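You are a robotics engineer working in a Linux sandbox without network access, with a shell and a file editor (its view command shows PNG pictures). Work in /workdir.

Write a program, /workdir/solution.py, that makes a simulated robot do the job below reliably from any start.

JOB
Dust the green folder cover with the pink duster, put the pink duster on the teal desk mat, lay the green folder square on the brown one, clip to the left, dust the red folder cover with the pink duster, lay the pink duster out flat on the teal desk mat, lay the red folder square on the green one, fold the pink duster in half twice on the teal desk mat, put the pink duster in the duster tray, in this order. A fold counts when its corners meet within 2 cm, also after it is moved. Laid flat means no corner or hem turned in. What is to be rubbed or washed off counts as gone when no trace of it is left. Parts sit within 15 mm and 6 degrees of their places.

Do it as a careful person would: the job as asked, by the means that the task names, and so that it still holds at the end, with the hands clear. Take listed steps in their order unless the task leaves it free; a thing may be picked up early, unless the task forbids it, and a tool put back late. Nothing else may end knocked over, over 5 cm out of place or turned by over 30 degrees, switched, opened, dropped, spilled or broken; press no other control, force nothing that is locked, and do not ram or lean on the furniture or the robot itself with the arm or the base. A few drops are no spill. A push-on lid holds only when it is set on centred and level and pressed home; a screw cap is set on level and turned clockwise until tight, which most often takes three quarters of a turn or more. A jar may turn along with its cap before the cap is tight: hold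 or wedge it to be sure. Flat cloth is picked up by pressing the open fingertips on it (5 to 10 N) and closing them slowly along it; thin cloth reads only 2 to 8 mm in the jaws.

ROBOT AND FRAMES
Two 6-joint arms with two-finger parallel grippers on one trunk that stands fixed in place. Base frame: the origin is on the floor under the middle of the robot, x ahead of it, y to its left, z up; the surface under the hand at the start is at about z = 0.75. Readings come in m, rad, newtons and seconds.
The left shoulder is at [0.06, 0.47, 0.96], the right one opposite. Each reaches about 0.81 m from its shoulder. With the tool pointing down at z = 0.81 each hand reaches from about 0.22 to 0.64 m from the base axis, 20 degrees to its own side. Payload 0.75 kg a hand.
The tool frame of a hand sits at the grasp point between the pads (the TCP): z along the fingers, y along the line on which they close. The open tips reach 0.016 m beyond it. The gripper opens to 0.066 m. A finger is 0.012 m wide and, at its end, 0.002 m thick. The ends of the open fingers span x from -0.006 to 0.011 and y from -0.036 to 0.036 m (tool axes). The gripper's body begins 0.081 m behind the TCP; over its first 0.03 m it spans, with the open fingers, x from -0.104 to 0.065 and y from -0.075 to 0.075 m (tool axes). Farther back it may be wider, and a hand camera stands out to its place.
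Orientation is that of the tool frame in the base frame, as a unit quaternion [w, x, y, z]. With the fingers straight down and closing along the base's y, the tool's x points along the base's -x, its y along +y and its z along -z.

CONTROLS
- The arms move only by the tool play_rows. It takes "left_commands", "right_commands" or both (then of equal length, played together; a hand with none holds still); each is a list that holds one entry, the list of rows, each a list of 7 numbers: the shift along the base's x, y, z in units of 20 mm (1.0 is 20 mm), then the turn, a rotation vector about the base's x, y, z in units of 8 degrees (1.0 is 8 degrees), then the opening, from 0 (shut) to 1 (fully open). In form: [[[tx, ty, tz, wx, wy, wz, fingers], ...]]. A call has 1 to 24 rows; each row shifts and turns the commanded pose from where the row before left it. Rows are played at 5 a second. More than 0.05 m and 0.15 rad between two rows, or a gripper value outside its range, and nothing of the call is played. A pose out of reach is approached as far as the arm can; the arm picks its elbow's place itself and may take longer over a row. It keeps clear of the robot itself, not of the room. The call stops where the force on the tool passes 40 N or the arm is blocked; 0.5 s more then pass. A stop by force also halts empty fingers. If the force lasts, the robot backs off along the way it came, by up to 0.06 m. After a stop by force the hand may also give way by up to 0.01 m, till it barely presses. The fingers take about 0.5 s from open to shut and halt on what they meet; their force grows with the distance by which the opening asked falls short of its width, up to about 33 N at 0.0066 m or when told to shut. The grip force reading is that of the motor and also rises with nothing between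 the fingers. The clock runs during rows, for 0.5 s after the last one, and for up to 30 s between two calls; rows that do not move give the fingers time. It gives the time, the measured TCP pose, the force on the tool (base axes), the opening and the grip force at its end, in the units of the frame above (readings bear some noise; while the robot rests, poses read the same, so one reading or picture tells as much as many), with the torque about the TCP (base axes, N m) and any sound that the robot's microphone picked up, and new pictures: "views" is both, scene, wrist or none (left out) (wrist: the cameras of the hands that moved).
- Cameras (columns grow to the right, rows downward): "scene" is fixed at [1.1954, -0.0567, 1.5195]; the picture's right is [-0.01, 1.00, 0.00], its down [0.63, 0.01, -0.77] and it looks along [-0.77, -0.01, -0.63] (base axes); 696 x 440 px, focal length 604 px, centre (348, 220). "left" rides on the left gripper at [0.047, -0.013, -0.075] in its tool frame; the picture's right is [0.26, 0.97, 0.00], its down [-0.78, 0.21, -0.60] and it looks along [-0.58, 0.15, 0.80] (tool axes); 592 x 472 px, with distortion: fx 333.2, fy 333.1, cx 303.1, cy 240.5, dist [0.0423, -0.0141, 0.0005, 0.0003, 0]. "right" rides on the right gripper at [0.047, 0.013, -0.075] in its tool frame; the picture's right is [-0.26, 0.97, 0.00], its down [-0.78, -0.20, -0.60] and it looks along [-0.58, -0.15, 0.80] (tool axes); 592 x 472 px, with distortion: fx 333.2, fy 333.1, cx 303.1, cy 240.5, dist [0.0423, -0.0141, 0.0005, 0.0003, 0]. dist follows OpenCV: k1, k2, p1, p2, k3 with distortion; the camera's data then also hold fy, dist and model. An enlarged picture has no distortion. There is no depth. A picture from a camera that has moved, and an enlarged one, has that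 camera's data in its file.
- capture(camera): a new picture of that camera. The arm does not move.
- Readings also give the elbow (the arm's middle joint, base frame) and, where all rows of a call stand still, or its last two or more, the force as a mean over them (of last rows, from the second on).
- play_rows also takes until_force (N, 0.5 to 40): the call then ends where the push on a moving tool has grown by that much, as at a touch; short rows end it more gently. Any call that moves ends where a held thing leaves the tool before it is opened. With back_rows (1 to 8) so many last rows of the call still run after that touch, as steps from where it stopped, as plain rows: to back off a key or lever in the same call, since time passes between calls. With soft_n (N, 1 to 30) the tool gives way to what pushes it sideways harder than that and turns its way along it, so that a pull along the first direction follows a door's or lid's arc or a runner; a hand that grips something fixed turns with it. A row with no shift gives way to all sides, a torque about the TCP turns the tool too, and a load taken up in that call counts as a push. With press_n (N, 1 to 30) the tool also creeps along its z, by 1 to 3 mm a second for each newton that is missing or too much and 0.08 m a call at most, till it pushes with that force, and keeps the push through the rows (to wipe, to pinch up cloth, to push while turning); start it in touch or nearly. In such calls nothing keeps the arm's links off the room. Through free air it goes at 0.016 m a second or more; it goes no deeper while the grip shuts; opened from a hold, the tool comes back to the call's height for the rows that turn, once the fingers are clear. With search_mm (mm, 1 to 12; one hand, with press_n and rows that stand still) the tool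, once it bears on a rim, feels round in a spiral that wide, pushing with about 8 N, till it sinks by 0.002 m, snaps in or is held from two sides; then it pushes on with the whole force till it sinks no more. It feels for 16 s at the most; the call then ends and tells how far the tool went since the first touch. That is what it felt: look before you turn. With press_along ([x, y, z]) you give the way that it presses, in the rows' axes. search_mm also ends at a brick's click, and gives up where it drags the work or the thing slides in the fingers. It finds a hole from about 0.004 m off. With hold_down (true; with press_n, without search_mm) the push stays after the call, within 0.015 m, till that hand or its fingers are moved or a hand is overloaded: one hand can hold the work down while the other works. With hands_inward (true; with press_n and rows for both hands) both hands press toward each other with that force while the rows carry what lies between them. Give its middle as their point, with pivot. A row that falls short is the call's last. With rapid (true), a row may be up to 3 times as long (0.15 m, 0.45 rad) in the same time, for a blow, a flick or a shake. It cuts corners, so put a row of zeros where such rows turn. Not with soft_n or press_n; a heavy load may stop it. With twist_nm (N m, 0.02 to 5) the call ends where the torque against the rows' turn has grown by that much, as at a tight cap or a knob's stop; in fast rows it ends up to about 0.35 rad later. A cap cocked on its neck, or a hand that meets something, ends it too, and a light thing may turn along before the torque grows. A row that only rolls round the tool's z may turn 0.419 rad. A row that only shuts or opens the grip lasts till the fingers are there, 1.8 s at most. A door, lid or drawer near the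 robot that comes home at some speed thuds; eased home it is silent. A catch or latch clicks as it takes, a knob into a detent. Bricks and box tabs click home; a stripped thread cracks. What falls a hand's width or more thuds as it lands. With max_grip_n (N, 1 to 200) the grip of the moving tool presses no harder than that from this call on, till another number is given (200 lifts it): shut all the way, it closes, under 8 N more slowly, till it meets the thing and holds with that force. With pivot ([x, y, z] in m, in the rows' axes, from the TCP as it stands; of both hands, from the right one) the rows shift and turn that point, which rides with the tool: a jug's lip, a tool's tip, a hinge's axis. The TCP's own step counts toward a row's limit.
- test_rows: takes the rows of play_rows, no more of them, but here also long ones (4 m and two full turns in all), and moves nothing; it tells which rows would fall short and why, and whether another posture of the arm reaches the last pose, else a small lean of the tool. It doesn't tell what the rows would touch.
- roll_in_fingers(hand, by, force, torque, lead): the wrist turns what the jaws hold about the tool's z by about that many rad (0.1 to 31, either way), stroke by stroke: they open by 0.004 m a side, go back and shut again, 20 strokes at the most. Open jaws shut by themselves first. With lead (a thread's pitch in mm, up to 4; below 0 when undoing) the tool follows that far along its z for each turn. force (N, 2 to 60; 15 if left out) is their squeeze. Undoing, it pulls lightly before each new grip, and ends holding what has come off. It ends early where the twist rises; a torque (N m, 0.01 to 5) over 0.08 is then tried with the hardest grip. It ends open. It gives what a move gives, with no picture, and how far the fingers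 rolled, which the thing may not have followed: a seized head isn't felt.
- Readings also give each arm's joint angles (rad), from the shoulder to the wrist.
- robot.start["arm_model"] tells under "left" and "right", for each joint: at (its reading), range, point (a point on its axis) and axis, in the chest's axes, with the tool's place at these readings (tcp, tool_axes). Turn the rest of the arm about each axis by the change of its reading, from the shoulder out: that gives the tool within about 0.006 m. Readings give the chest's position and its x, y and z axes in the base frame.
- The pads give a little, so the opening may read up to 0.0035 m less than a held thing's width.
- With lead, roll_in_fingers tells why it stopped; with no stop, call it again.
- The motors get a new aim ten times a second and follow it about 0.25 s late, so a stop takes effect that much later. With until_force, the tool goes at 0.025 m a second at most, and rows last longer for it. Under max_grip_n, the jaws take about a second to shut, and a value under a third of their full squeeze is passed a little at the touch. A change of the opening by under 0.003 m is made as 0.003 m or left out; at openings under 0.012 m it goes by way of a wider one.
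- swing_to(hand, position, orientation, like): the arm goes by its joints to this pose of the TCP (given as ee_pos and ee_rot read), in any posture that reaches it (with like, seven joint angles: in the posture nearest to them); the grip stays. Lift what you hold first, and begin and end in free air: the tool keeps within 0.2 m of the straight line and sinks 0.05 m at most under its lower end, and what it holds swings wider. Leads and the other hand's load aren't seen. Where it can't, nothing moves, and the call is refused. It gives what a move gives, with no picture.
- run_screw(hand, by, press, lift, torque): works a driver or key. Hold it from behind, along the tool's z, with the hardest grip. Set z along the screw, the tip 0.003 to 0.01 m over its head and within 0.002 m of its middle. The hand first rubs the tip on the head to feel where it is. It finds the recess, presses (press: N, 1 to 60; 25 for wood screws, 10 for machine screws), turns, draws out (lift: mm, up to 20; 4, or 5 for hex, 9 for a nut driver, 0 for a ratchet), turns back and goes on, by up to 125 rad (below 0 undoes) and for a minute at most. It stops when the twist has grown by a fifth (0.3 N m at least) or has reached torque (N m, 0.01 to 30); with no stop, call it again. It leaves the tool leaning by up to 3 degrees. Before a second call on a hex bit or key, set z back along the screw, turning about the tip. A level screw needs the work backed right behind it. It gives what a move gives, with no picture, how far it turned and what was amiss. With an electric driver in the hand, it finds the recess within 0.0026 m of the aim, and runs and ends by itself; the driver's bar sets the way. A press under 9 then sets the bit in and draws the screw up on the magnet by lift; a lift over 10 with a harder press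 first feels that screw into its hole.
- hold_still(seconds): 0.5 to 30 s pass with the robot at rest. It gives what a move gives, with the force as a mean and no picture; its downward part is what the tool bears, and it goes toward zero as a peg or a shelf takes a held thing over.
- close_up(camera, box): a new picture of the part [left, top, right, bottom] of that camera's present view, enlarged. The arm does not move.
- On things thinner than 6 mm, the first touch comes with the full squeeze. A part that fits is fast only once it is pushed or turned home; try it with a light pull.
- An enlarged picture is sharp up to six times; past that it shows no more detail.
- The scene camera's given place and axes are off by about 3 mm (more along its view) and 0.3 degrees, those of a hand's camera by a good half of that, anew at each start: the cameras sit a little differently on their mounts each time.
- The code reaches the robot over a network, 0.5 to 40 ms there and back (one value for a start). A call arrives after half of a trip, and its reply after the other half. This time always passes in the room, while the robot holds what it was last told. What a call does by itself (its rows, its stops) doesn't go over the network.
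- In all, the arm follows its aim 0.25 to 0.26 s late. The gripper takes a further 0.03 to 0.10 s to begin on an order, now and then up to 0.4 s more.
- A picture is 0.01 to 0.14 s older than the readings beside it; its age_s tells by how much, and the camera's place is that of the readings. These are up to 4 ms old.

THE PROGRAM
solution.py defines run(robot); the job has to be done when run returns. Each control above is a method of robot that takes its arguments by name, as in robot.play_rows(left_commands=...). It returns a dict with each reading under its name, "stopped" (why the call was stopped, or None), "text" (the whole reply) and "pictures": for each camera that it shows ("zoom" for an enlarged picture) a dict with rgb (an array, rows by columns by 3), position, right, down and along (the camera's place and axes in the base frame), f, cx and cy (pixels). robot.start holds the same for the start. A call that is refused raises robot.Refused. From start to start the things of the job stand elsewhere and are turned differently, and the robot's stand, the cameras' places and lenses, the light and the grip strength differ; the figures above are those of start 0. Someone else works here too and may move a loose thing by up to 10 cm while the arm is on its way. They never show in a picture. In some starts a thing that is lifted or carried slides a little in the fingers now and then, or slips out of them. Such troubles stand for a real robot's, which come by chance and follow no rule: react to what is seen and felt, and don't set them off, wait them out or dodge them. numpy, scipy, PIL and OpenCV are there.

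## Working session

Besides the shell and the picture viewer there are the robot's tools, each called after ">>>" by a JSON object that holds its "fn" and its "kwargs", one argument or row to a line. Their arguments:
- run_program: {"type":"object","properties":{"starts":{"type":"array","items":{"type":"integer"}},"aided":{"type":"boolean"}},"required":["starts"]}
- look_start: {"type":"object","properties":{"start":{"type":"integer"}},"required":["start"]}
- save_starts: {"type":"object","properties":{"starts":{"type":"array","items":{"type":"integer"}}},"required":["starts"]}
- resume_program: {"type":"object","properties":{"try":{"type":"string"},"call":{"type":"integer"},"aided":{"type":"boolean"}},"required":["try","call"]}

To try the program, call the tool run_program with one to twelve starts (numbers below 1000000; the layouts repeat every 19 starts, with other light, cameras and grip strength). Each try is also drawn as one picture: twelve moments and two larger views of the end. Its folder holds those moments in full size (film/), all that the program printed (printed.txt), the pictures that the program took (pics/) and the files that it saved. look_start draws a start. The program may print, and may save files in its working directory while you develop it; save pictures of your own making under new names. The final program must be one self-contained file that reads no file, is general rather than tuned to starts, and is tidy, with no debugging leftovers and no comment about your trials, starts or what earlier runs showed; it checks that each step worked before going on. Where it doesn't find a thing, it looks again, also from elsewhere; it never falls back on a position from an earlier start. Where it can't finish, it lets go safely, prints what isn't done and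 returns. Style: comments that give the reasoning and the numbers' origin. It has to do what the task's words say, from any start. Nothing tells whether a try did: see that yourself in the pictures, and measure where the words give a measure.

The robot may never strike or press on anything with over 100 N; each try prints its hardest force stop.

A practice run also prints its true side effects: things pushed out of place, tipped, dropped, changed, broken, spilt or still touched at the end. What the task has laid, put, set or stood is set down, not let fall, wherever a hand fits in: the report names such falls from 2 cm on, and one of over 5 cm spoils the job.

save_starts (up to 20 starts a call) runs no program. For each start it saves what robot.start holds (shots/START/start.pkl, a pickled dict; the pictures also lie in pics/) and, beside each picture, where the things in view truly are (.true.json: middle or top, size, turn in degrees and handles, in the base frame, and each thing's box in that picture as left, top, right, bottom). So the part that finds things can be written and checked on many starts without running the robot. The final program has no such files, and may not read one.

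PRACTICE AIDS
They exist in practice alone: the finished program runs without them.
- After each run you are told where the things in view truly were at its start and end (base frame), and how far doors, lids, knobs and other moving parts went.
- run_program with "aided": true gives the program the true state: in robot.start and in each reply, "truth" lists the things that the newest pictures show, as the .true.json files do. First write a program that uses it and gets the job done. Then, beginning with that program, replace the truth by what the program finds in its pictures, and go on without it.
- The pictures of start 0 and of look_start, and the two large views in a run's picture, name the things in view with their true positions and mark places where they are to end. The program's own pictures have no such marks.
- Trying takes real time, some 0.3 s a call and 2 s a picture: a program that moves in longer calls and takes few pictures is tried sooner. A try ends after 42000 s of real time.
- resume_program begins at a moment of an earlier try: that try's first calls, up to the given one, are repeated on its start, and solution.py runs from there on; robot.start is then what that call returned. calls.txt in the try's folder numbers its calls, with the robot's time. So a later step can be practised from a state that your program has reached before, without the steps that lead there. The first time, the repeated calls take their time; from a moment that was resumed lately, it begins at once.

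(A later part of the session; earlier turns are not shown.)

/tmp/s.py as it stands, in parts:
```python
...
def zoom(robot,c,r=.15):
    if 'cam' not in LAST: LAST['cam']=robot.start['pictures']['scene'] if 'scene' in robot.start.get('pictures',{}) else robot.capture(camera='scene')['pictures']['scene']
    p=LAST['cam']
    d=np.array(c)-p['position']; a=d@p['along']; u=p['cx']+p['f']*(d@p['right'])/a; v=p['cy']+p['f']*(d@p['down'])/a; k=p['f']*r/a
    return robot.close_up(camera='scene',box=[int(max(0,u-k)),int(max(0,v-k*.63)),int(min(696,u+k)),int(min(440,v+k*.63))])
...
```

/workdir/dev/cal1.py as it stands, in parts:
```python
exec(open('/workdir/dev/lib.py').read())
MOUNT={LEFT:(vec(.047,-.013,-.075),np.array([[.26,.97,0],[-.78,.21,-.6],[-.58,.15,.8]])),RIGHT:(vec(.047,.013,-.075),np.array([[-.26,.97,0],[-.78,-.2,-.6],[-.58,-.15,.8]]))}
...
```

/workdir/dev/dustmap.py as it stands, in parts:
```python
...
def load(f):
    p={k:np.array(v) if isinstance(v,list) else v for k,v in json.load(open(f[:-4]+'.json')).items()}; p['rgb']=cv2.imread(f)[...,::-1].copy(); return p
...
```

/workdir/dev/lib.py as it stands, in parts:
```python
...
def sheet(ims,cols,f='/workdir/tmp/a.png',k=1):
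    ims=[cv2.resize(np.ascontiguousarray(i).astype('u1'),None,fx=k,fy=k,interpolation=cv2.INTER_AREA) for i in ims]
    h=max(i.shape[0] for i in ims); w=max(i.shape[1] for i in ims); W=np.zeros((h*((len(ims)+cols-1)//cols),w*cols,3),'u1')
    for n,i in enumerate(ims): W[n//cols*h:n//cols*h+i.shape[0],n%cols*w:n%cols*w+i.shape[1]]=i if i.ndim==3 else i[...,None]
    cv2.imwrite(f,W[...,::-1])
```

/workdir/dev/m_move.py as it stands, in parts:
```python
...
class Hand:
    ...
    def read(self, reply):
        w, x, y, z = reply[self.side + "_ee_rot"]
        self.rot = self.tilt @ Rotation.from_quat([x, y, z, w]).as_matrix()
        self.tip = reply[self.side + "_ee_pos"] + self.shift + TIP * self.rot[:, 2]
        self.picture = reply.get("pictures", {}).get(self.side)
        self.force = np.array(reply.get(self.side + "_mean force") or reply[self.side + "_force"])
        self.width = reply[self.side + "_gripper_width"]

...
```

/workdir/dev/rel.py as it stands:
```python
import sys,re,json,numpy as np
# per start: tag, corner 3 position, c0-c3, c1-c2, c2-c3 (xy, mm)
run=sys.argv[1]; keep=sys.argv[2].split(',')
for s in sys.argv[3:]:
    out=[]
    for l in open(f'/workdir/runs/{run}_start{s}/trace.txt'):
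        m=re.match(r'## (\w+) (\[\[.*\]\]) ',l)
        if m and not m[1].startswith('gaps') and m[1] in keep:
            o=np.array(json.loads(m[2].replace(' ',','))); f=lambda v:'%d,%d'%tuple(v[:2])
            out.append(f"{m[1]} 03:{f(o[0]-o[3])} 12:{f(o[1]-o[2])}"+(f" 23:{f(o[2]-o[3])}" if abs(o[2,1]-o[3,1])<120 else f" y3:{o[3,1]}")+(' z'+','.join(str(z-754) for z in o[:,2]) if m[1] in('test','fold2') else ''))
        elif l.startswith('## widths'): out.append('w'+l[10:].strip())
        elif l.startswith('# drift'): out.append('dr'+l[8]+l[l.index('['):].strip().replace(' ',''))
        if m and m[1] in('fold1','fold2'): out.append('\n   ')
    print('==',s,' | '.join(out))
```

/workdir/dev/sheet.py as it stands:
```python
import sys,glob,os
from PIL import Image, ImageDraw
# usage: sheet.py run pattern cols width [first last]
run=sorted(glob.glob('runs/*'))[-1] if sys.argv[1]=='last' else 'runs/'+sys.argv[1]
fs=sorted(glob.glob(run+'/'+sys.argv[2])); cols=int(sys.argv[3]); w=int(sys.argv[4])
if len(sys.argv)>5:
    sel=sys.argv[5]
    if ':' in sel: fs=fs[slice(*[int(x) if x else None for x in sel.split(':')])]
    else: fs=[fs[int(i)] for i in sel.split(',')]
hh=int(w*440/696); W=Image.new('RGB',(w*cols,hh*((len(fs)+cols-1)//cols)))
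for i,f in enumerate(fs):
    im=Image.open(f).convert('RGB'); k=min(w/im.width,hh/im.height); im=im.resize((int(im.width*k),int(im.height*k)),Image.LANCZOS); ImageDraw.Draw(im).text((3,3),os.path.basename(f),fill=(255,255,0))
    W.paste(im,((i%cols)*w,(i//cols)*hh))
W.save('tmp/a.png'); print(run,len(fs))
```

View /workdir/tmp/a.png

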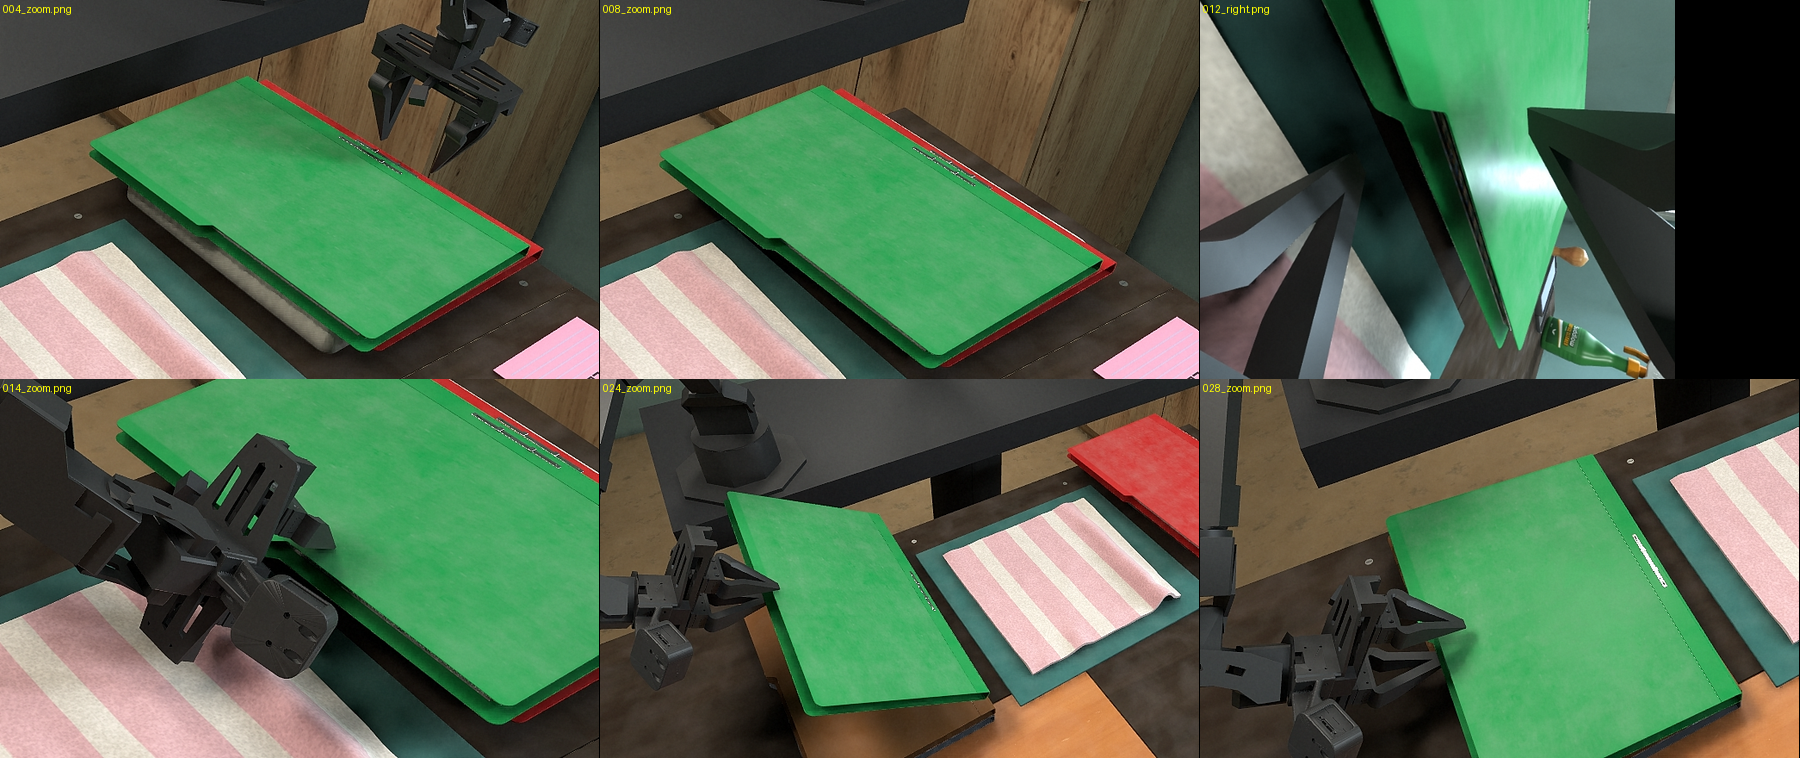

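```bash
cd /workdir; grep -E "^(both|wipe)" runs/007_start15/trace.txt | grep " l \[" | sed -n 1,14p | cut -d' ' -f2- | cut -c1-90; grep " l \[" runs/006_start0/printed.txt | sed -n 5,16p | cut -d' ' -f2- | cut -c1-90; python dev/sheet.py 006_start0 'pics/*zoom.png' 4 420 3:11
```

```text
t=13.7 l [419 -25 1016] e=[-2 -5 -23] ln=22 F=[-3 4 -4] w=4.0 g=33 
t=17.1 l [585 288 838] e=[-2 -3 -5] ln=2 F=[-1 1 4] w=4.0 g=33 
t=18.0 l [588 289 822] e=[1 -3 8] ln=1 F=[3 -1 16] w=4.0 g=34 
t=20.4 l [302 276 822] e=[15 -5 8] ln=2 F=[9 -1 14] w=4.0 g=32 
t=21.7 l [303 145 822] e=[11 5 8] ln=1 F=[-4 12 19] w=4.0 g=33 
t=24.0 l [583 133 820] e=[-8 -18 7] ln=9 F=[-13 4 11] w=4.0 g=33 
t=25.4 l [586 264 820] e=[-1 -27 6] ln=2 F=[9 -9 10] w=4.0 g=33 
t=26.3 l [598 237 820] e=[9 16 6] ln=1 F=[-10 9 10] w=4.0 g=33 
t=28.6 l [304 207 820] e=[14 -3 6] ln=1 F=[8 -3 10] w=4.0 g=33 
t=32.0 l [372 -51 1046] e=[1 0 -13] ln=25 F=[-7 14 -6] w=4.0 g=33 
t=35.8 l [604 314 838] e=[-2 -3 -5] ln=2 F=[-2 0 2] w=4.0 g=33 
t=36.7 l [607 313 820] e=[1 -4 6] ln=1 F=[1 0 13] w=3.8 g=33 
t=39.2 l [275 302 817] e=[8 -3 3] ln=1 F=[7 -2 8] w=4.0 g=33 
t=41.0 l [277 115 816] e=[4 5 2] ln=1 F=[-3 11 14] w=4.0 g=32 
runs/006_start0 8
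```

View /workdir/tmp/a.png

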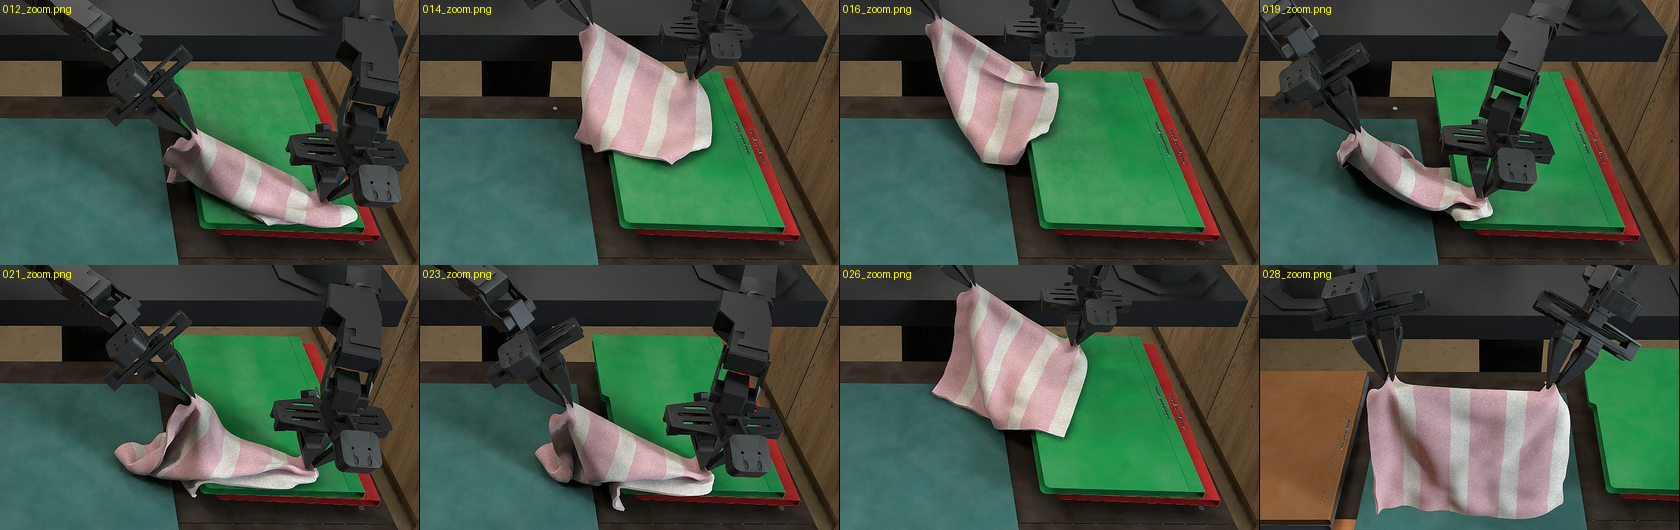

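```bash
cd /workdir; python - <<'E'
import pickle,glob,re
seen={}
for f in sorted(glob.glob('runs/*/log.pkl')):
    for e in pickle.load(open(f,'rb')):
        l=[x for x in e if isinstance(x,dict) and 'text' in x]
        if not l: continue
        for line in l[0]['text'].split('\n'):
            if re.match(r'(time_s|left_|right_|chest|truth)',line): continue
            k=re.sub(r'[-\d.]+','#',line.replace('left','H').replace('right','H'))[:60]
            seen.setdefault(k,line)
for k,v in seen.items(): print(v[:520]); 
E
```

```text
right joints allow a turn about the tool's z of: [2.793, -3.316]
left hand out of reach, approached as far as the arm can: row 4 (row 4: the arm is stretched; short by 0.025 m and 0.052 rad)
stops so far: 1, the hardest at 54 N
stopped in row 3 (left hand): the force on the tool passed its limit at 54 N (the readings are from after the stop); the commanded pose is now the measured one
the left forearm leant on something, up to 5 N
stopped in row 4 (left hand): the held thing left the tool; the commanded pose is now the measured one
heard: thud, thud, thud, thud
stops so far: 1
stopped in row 2 (left hand): the arm was blocked (hand on the other arm); the commanded pose is now the measured one
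heard: thud
```

```bash
cd /workdir; tail -14 dev/t8.py | cut -c1-220; grep -h "^park" runs/011_start0/trace.txt runs/011_start16/trace.txt | cut -c1-70; python - <<'E'
exec(open('dev/lib.py').read())
ims=[]
for r in ['010_start%d'%s for s in (0,1,2,3,5,6,7,8,9,16)]:
    fs=sorted(glob.glob(f'runs/{r}/pics/*zoom.png')); im=cv2.imread(fs[-1])[...,::-1].copy(); im=cv2.resize(im,(360,228),interpolation=cv2.INTER_AREA); cv2.putText(im,r,(3,16),0,.5,(255,255,0),1); ims.append(im)
sheet(ims,5)
E
```

```text
        follow(ends,[(-.2,.14),(-.13,.15),(-d-.025,.11),(-d-.005,.065)],Y)
        place(lambda o:[(R,vec(*((o[0]+o[3])/2-Y*(d+.004)+X*sx*e)[:2],.783),R.held)],'2')
        play(R.path().to(R.aim+Y*.018,grip=.036,rows=3),views='wrist'); cloth('opened')
        play(R.path().by(Y*(d+.012),step=.012),views='wrist')
    play(R.path().by(.09*Z,step=.025),views='wrist'); park([R]); o=cloth('fold2')
    note('## gaps2',mm(o-o.mean(0)),mm(gap(o))); return mm(gap(o))
def run(robot):
    s=setup(robot); A,B,Cc=(.04,.03,7),(.032,.023,9),(.052,.04,5)
    a,b,c,d=(.05,.038,11),(.04,.03,15),(.06,.048,9),(.036,.024,22)
    V={0:('Z',A,'Z',a,.065),1:('Z',B,'Z',b,.065),2:('Z',Cc,'Z',c,.045),3:('Z',A,'Z',d,.045),5:('Z',B,'D',b,.06),6:('Z',Cc,'Z',a,.03),
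       7:('D',A,'Z',b,.045),8:('D',B,'D',a,.045),9:('D',B,'D',d,.065),16:('Z',A,'Z',c,.065)}
    k1,g1,k2,g2,e=V[s]; park()
    sx=fold1(k1,*g1)
    print(sx and fold2(k2,sx,*g2,e))
park:472 t=2.4 l [299 400 1022] e=[-1 0 2] ln=0 F=[6 -2 3] w=66.0 g=0 
park:472 t=2.4 r [298 -398 1027] e=[-2 2 7] ln=1 F=[6 2 2] w=66.0 g=0 
park:472 t=36.1 l [299 398 1019] e=[-1 -2 -1] ln=0 F=[5 -2 3] w=65.8 g
park:472 t=60.6 r [301 -399 1018] e=[1 1 -2] ln=1 F=[7 3 3] w=66.0 g=0
park:472 t=82.6 l [301 401 1006] e=[1 1 -14] ln=1 F=[6 -1 2] w=54.6 g=
park:472 t=2.6 l [301 401 1024] e=[1 1 4] ln=0 F=[5 -1 2] w=65.9 g=0 
park:472 t=2.6 r [301 -398 1029] e=[1 2 9] ln=1 F=[6 2 3] w=65.9 g=0 
park:472 t=31.6 l [303 399 1012] e=[3 -1 -8] ln=1 F=[6 -1 2] w=65.9 g=
park:472 t=55.3 r [304 -399 1024] e=[4 1 4] ln=1 F=[6 2 3] w=65.8 g=0 
park:472 t=77.4 l [304 399 997] e=[4 -1 -23] ln=0 F=[6 0 2] w=45.4 g=0
```

View /workdir/tmp/a.png

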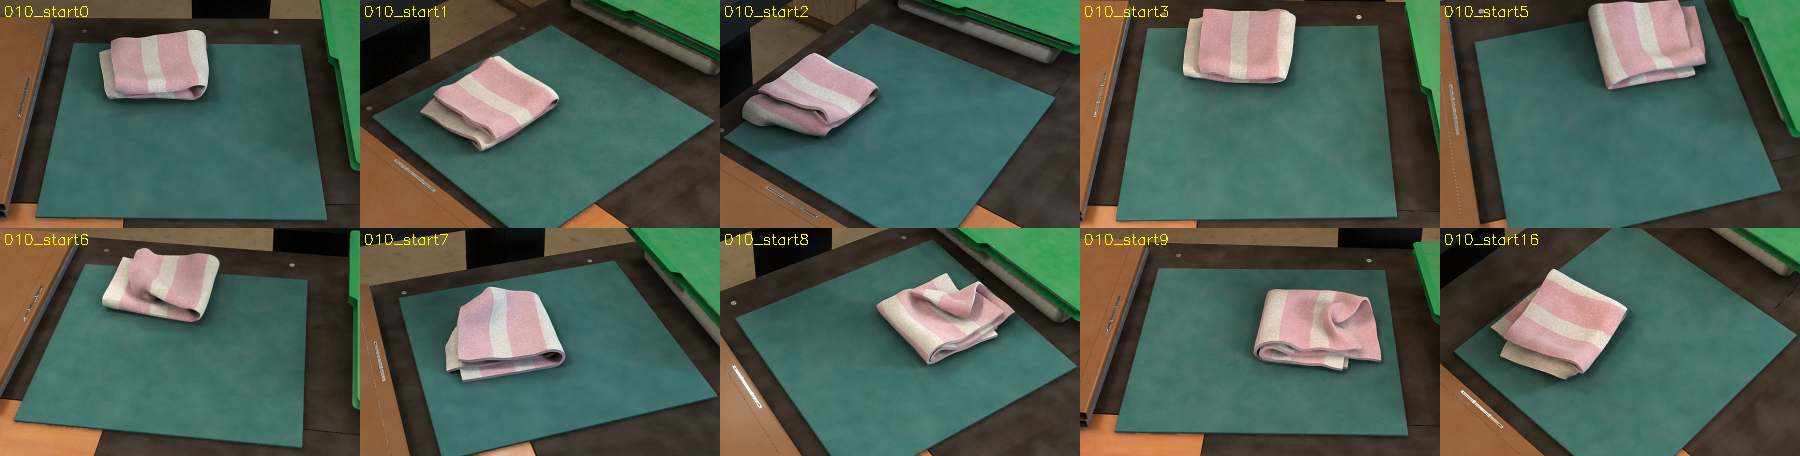

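```bash
cd /workdir; python dev/rel.py 010 fold1,test,hang,flipped,over2,down2,fold2 0 1 2 3 6 7 16 | sed 's/dr[lr]\[[-0-9,]*\] | //g'; grep -n "def fold2" -A22 dev/t8.py | cut -c1-200 | sed -n 8,18p; python dev/sheet.py 010_start0 'pics/*zoom.png' 4 450 9:17
```

```text
== 0 w[4.0, 3.1] | hang 03:58,8 12:47,6 y3:47 | flipped 03:217,-11 12:225,2 y3:67 | fold1 03:15,2 12:7,9 y3:68 | 
    | w[4.2] | test 03:3,-13 12:36,27 y3:48 z11,119,92,4 | hang 03:-26,33 12:39,32 23:-13,54 | flipped 03:-35,33 12:27,26 y3:-224 | over2 03:-35,33 12:38,36 23:-24,79 | down2 03:-35,33 12:35,40 23:-17,37 | fold2 03:-35,34 12:10,-11 23:-19,31 z2,19,17,3 | 
   
== 1 w[3.2, 2.8] | hang 03:54,29 12:40,21 y3:31 | flipped 03:239,15 12:218,15 y3:48 | fold1 03:7,-3 12:5,2 y3:48 | 
    | w[3.6] | test 03:4,-3 12:4,6 y3:28 z11,90,72,4 | hang 03:-25,19 12:3,6 23:-25,23 | flipped 03:-9,21 12:1,2 y3:-214 | over2 03:-9,20 12:2,3 23:-17,57 | down2 03:-9,20 12:1,2 23:5,22 | fold2 03:-8,20 12:-3,1 23:4,23 z3,23,18,3 | 
   
== 2 w[5.6, 4.2] | hang 03:36,22 12:40,14 y3:42 | flipped 03:220,8 12:210,11 y3:56 | fold1 03:10,0 12:3,5 y3:56 | 
    | w[10.4] | test 03:-3,-14 12:3,-6 y3:54 z10,96,80,3 | hang 03:0,6 12:5,-6 23:23,37 | flipped 03:-10,16 12:5,-7 y3:-223 | over2 03:-10,16 12:7,-5 23:20,86 | down2 03:-10,16 12:6,-8 23:1,45 | fold2 03:-11,16 12:1,-6 23:-4,42 z0,25,20,2 | 
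   
== 3 w[4.8, 2.4] | hang 03:41,4 12:46,0 y3:5 | flipped 03:207,-16 12:229,-11 y3:24 | fold1 03:17,-3 12:14,2 y3:24 | 
    | w[3.3] | test 03:-1,-9 12:5,-2 y3:13 z14,104,85,4 | hang 03:1,8 12:4,8 23:13,31 | flipped 03:-14,34 12:4,0 y3:-262 | over2 03:-14,34 12:3,5 23:18,52 | down2 03:-14,34 12:5,-1 23:-2,30 | fold2 03:-14,34 12:3,-5 23:-3,30 z-1,24,17,-1 | 
   
== 6 w[4.1, 3.8] | hang 03:38,23 12:56,14 y3:-74 | flipped 03:217,2 12:204,10 y3:-54 | fold1 03:28,0 12:7,4 y3:-54 | 
    | w[8.6] | test 03:6,0 12:3,4 y3:-80 z10,103,90,2 | hang 03:6,9 12:2,3 23:51,25 | flipped 03:-12,16 12:2,4 y3:-318 | over2 03:-12,16 12:2,4 23:25,63 | down2 03:-12,16 12:1,4 23:1,31 | fold2 03:-12,16 12:2,-1 23:-1,27 z0,27,15,11 | 
   
== 7 w[3.5, 2.4] | fold1 03:5,-4 12:3,0 y3:52 | 
    | w[4.2] | test 03:3,-6 12:14,9 y3:44 z10,82,58,4 | hang 03:11,43 12:14,13 23:8,23 | flipped 03:24,14 12:14,12 y3:-230 | over2 03:24,14 12:11,3 23:15,72 | down2 03:24,15 12:13,1 23:1,19 | fold2 03:24,16 12:6,-5 23:1,20 z3,27,16,3 | 
   
== 16 w[4.6, 2.6] | hang 03:44,15 12:44,24 y3:39 | flipped 03:215,4 12:204,18 y3:50 | fold1 03:10,1 12:-6,6 y3:50 | 
    | w[9.4] | test 03:-10,-16 12:-2,-11 y3:42 z10,94,87,3 | hang 03:-14,-10 12:-10,8 23:-1,11 | flipped 03:-46,24 12:-4,-5 y3:-233 | over2 03:-46,24 12:-2,-6 23:-20,86 | down2 03:-47,24 12:3,-9 23:-8,33 | fold2 03:-47,25 12:-1,-11 23:-9,29 z3,19,18,3 | 
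   
51-        play(h.path().by(vec(0,.01,.05),step=.02),views='wrist'); o=cloth('test')
52-        if min(o[1][2],o[2][2])>.775: return True
53-        play(h.path().by(vec(0,-.01,-.05),step=.02)); return False
54-    if not pinch(end,8,both): return False
55-    n=.297-d
56-    if kind=='Z':
57-        ends=[(R,vec(R.aim[0],C[1]-.10,.76),R.held)]
58-        follow(ends,[(.03,.2),(.03,n+.08),(-.045,n+.07)],Y,.035); cloth('hang',C+.1*Z,.3)
59-        follow(ends,[(-.045,n+.025),(0,n),(.54*n,.72*n),(.8*n,.42*n),(.86*n,.32*n)],Y); cloth('flipped')
60-        follow(ends,[(.55*n,.42*n),(d+.05,.09),(d+.015,.065)],Y)
61-        place(lambda o:[(R,vec(*((o[0]+o[3])/2+Y*(d-.002)+X*sx*e)[:2],.778),R.held)],'2')
runs/010_start0 8
```

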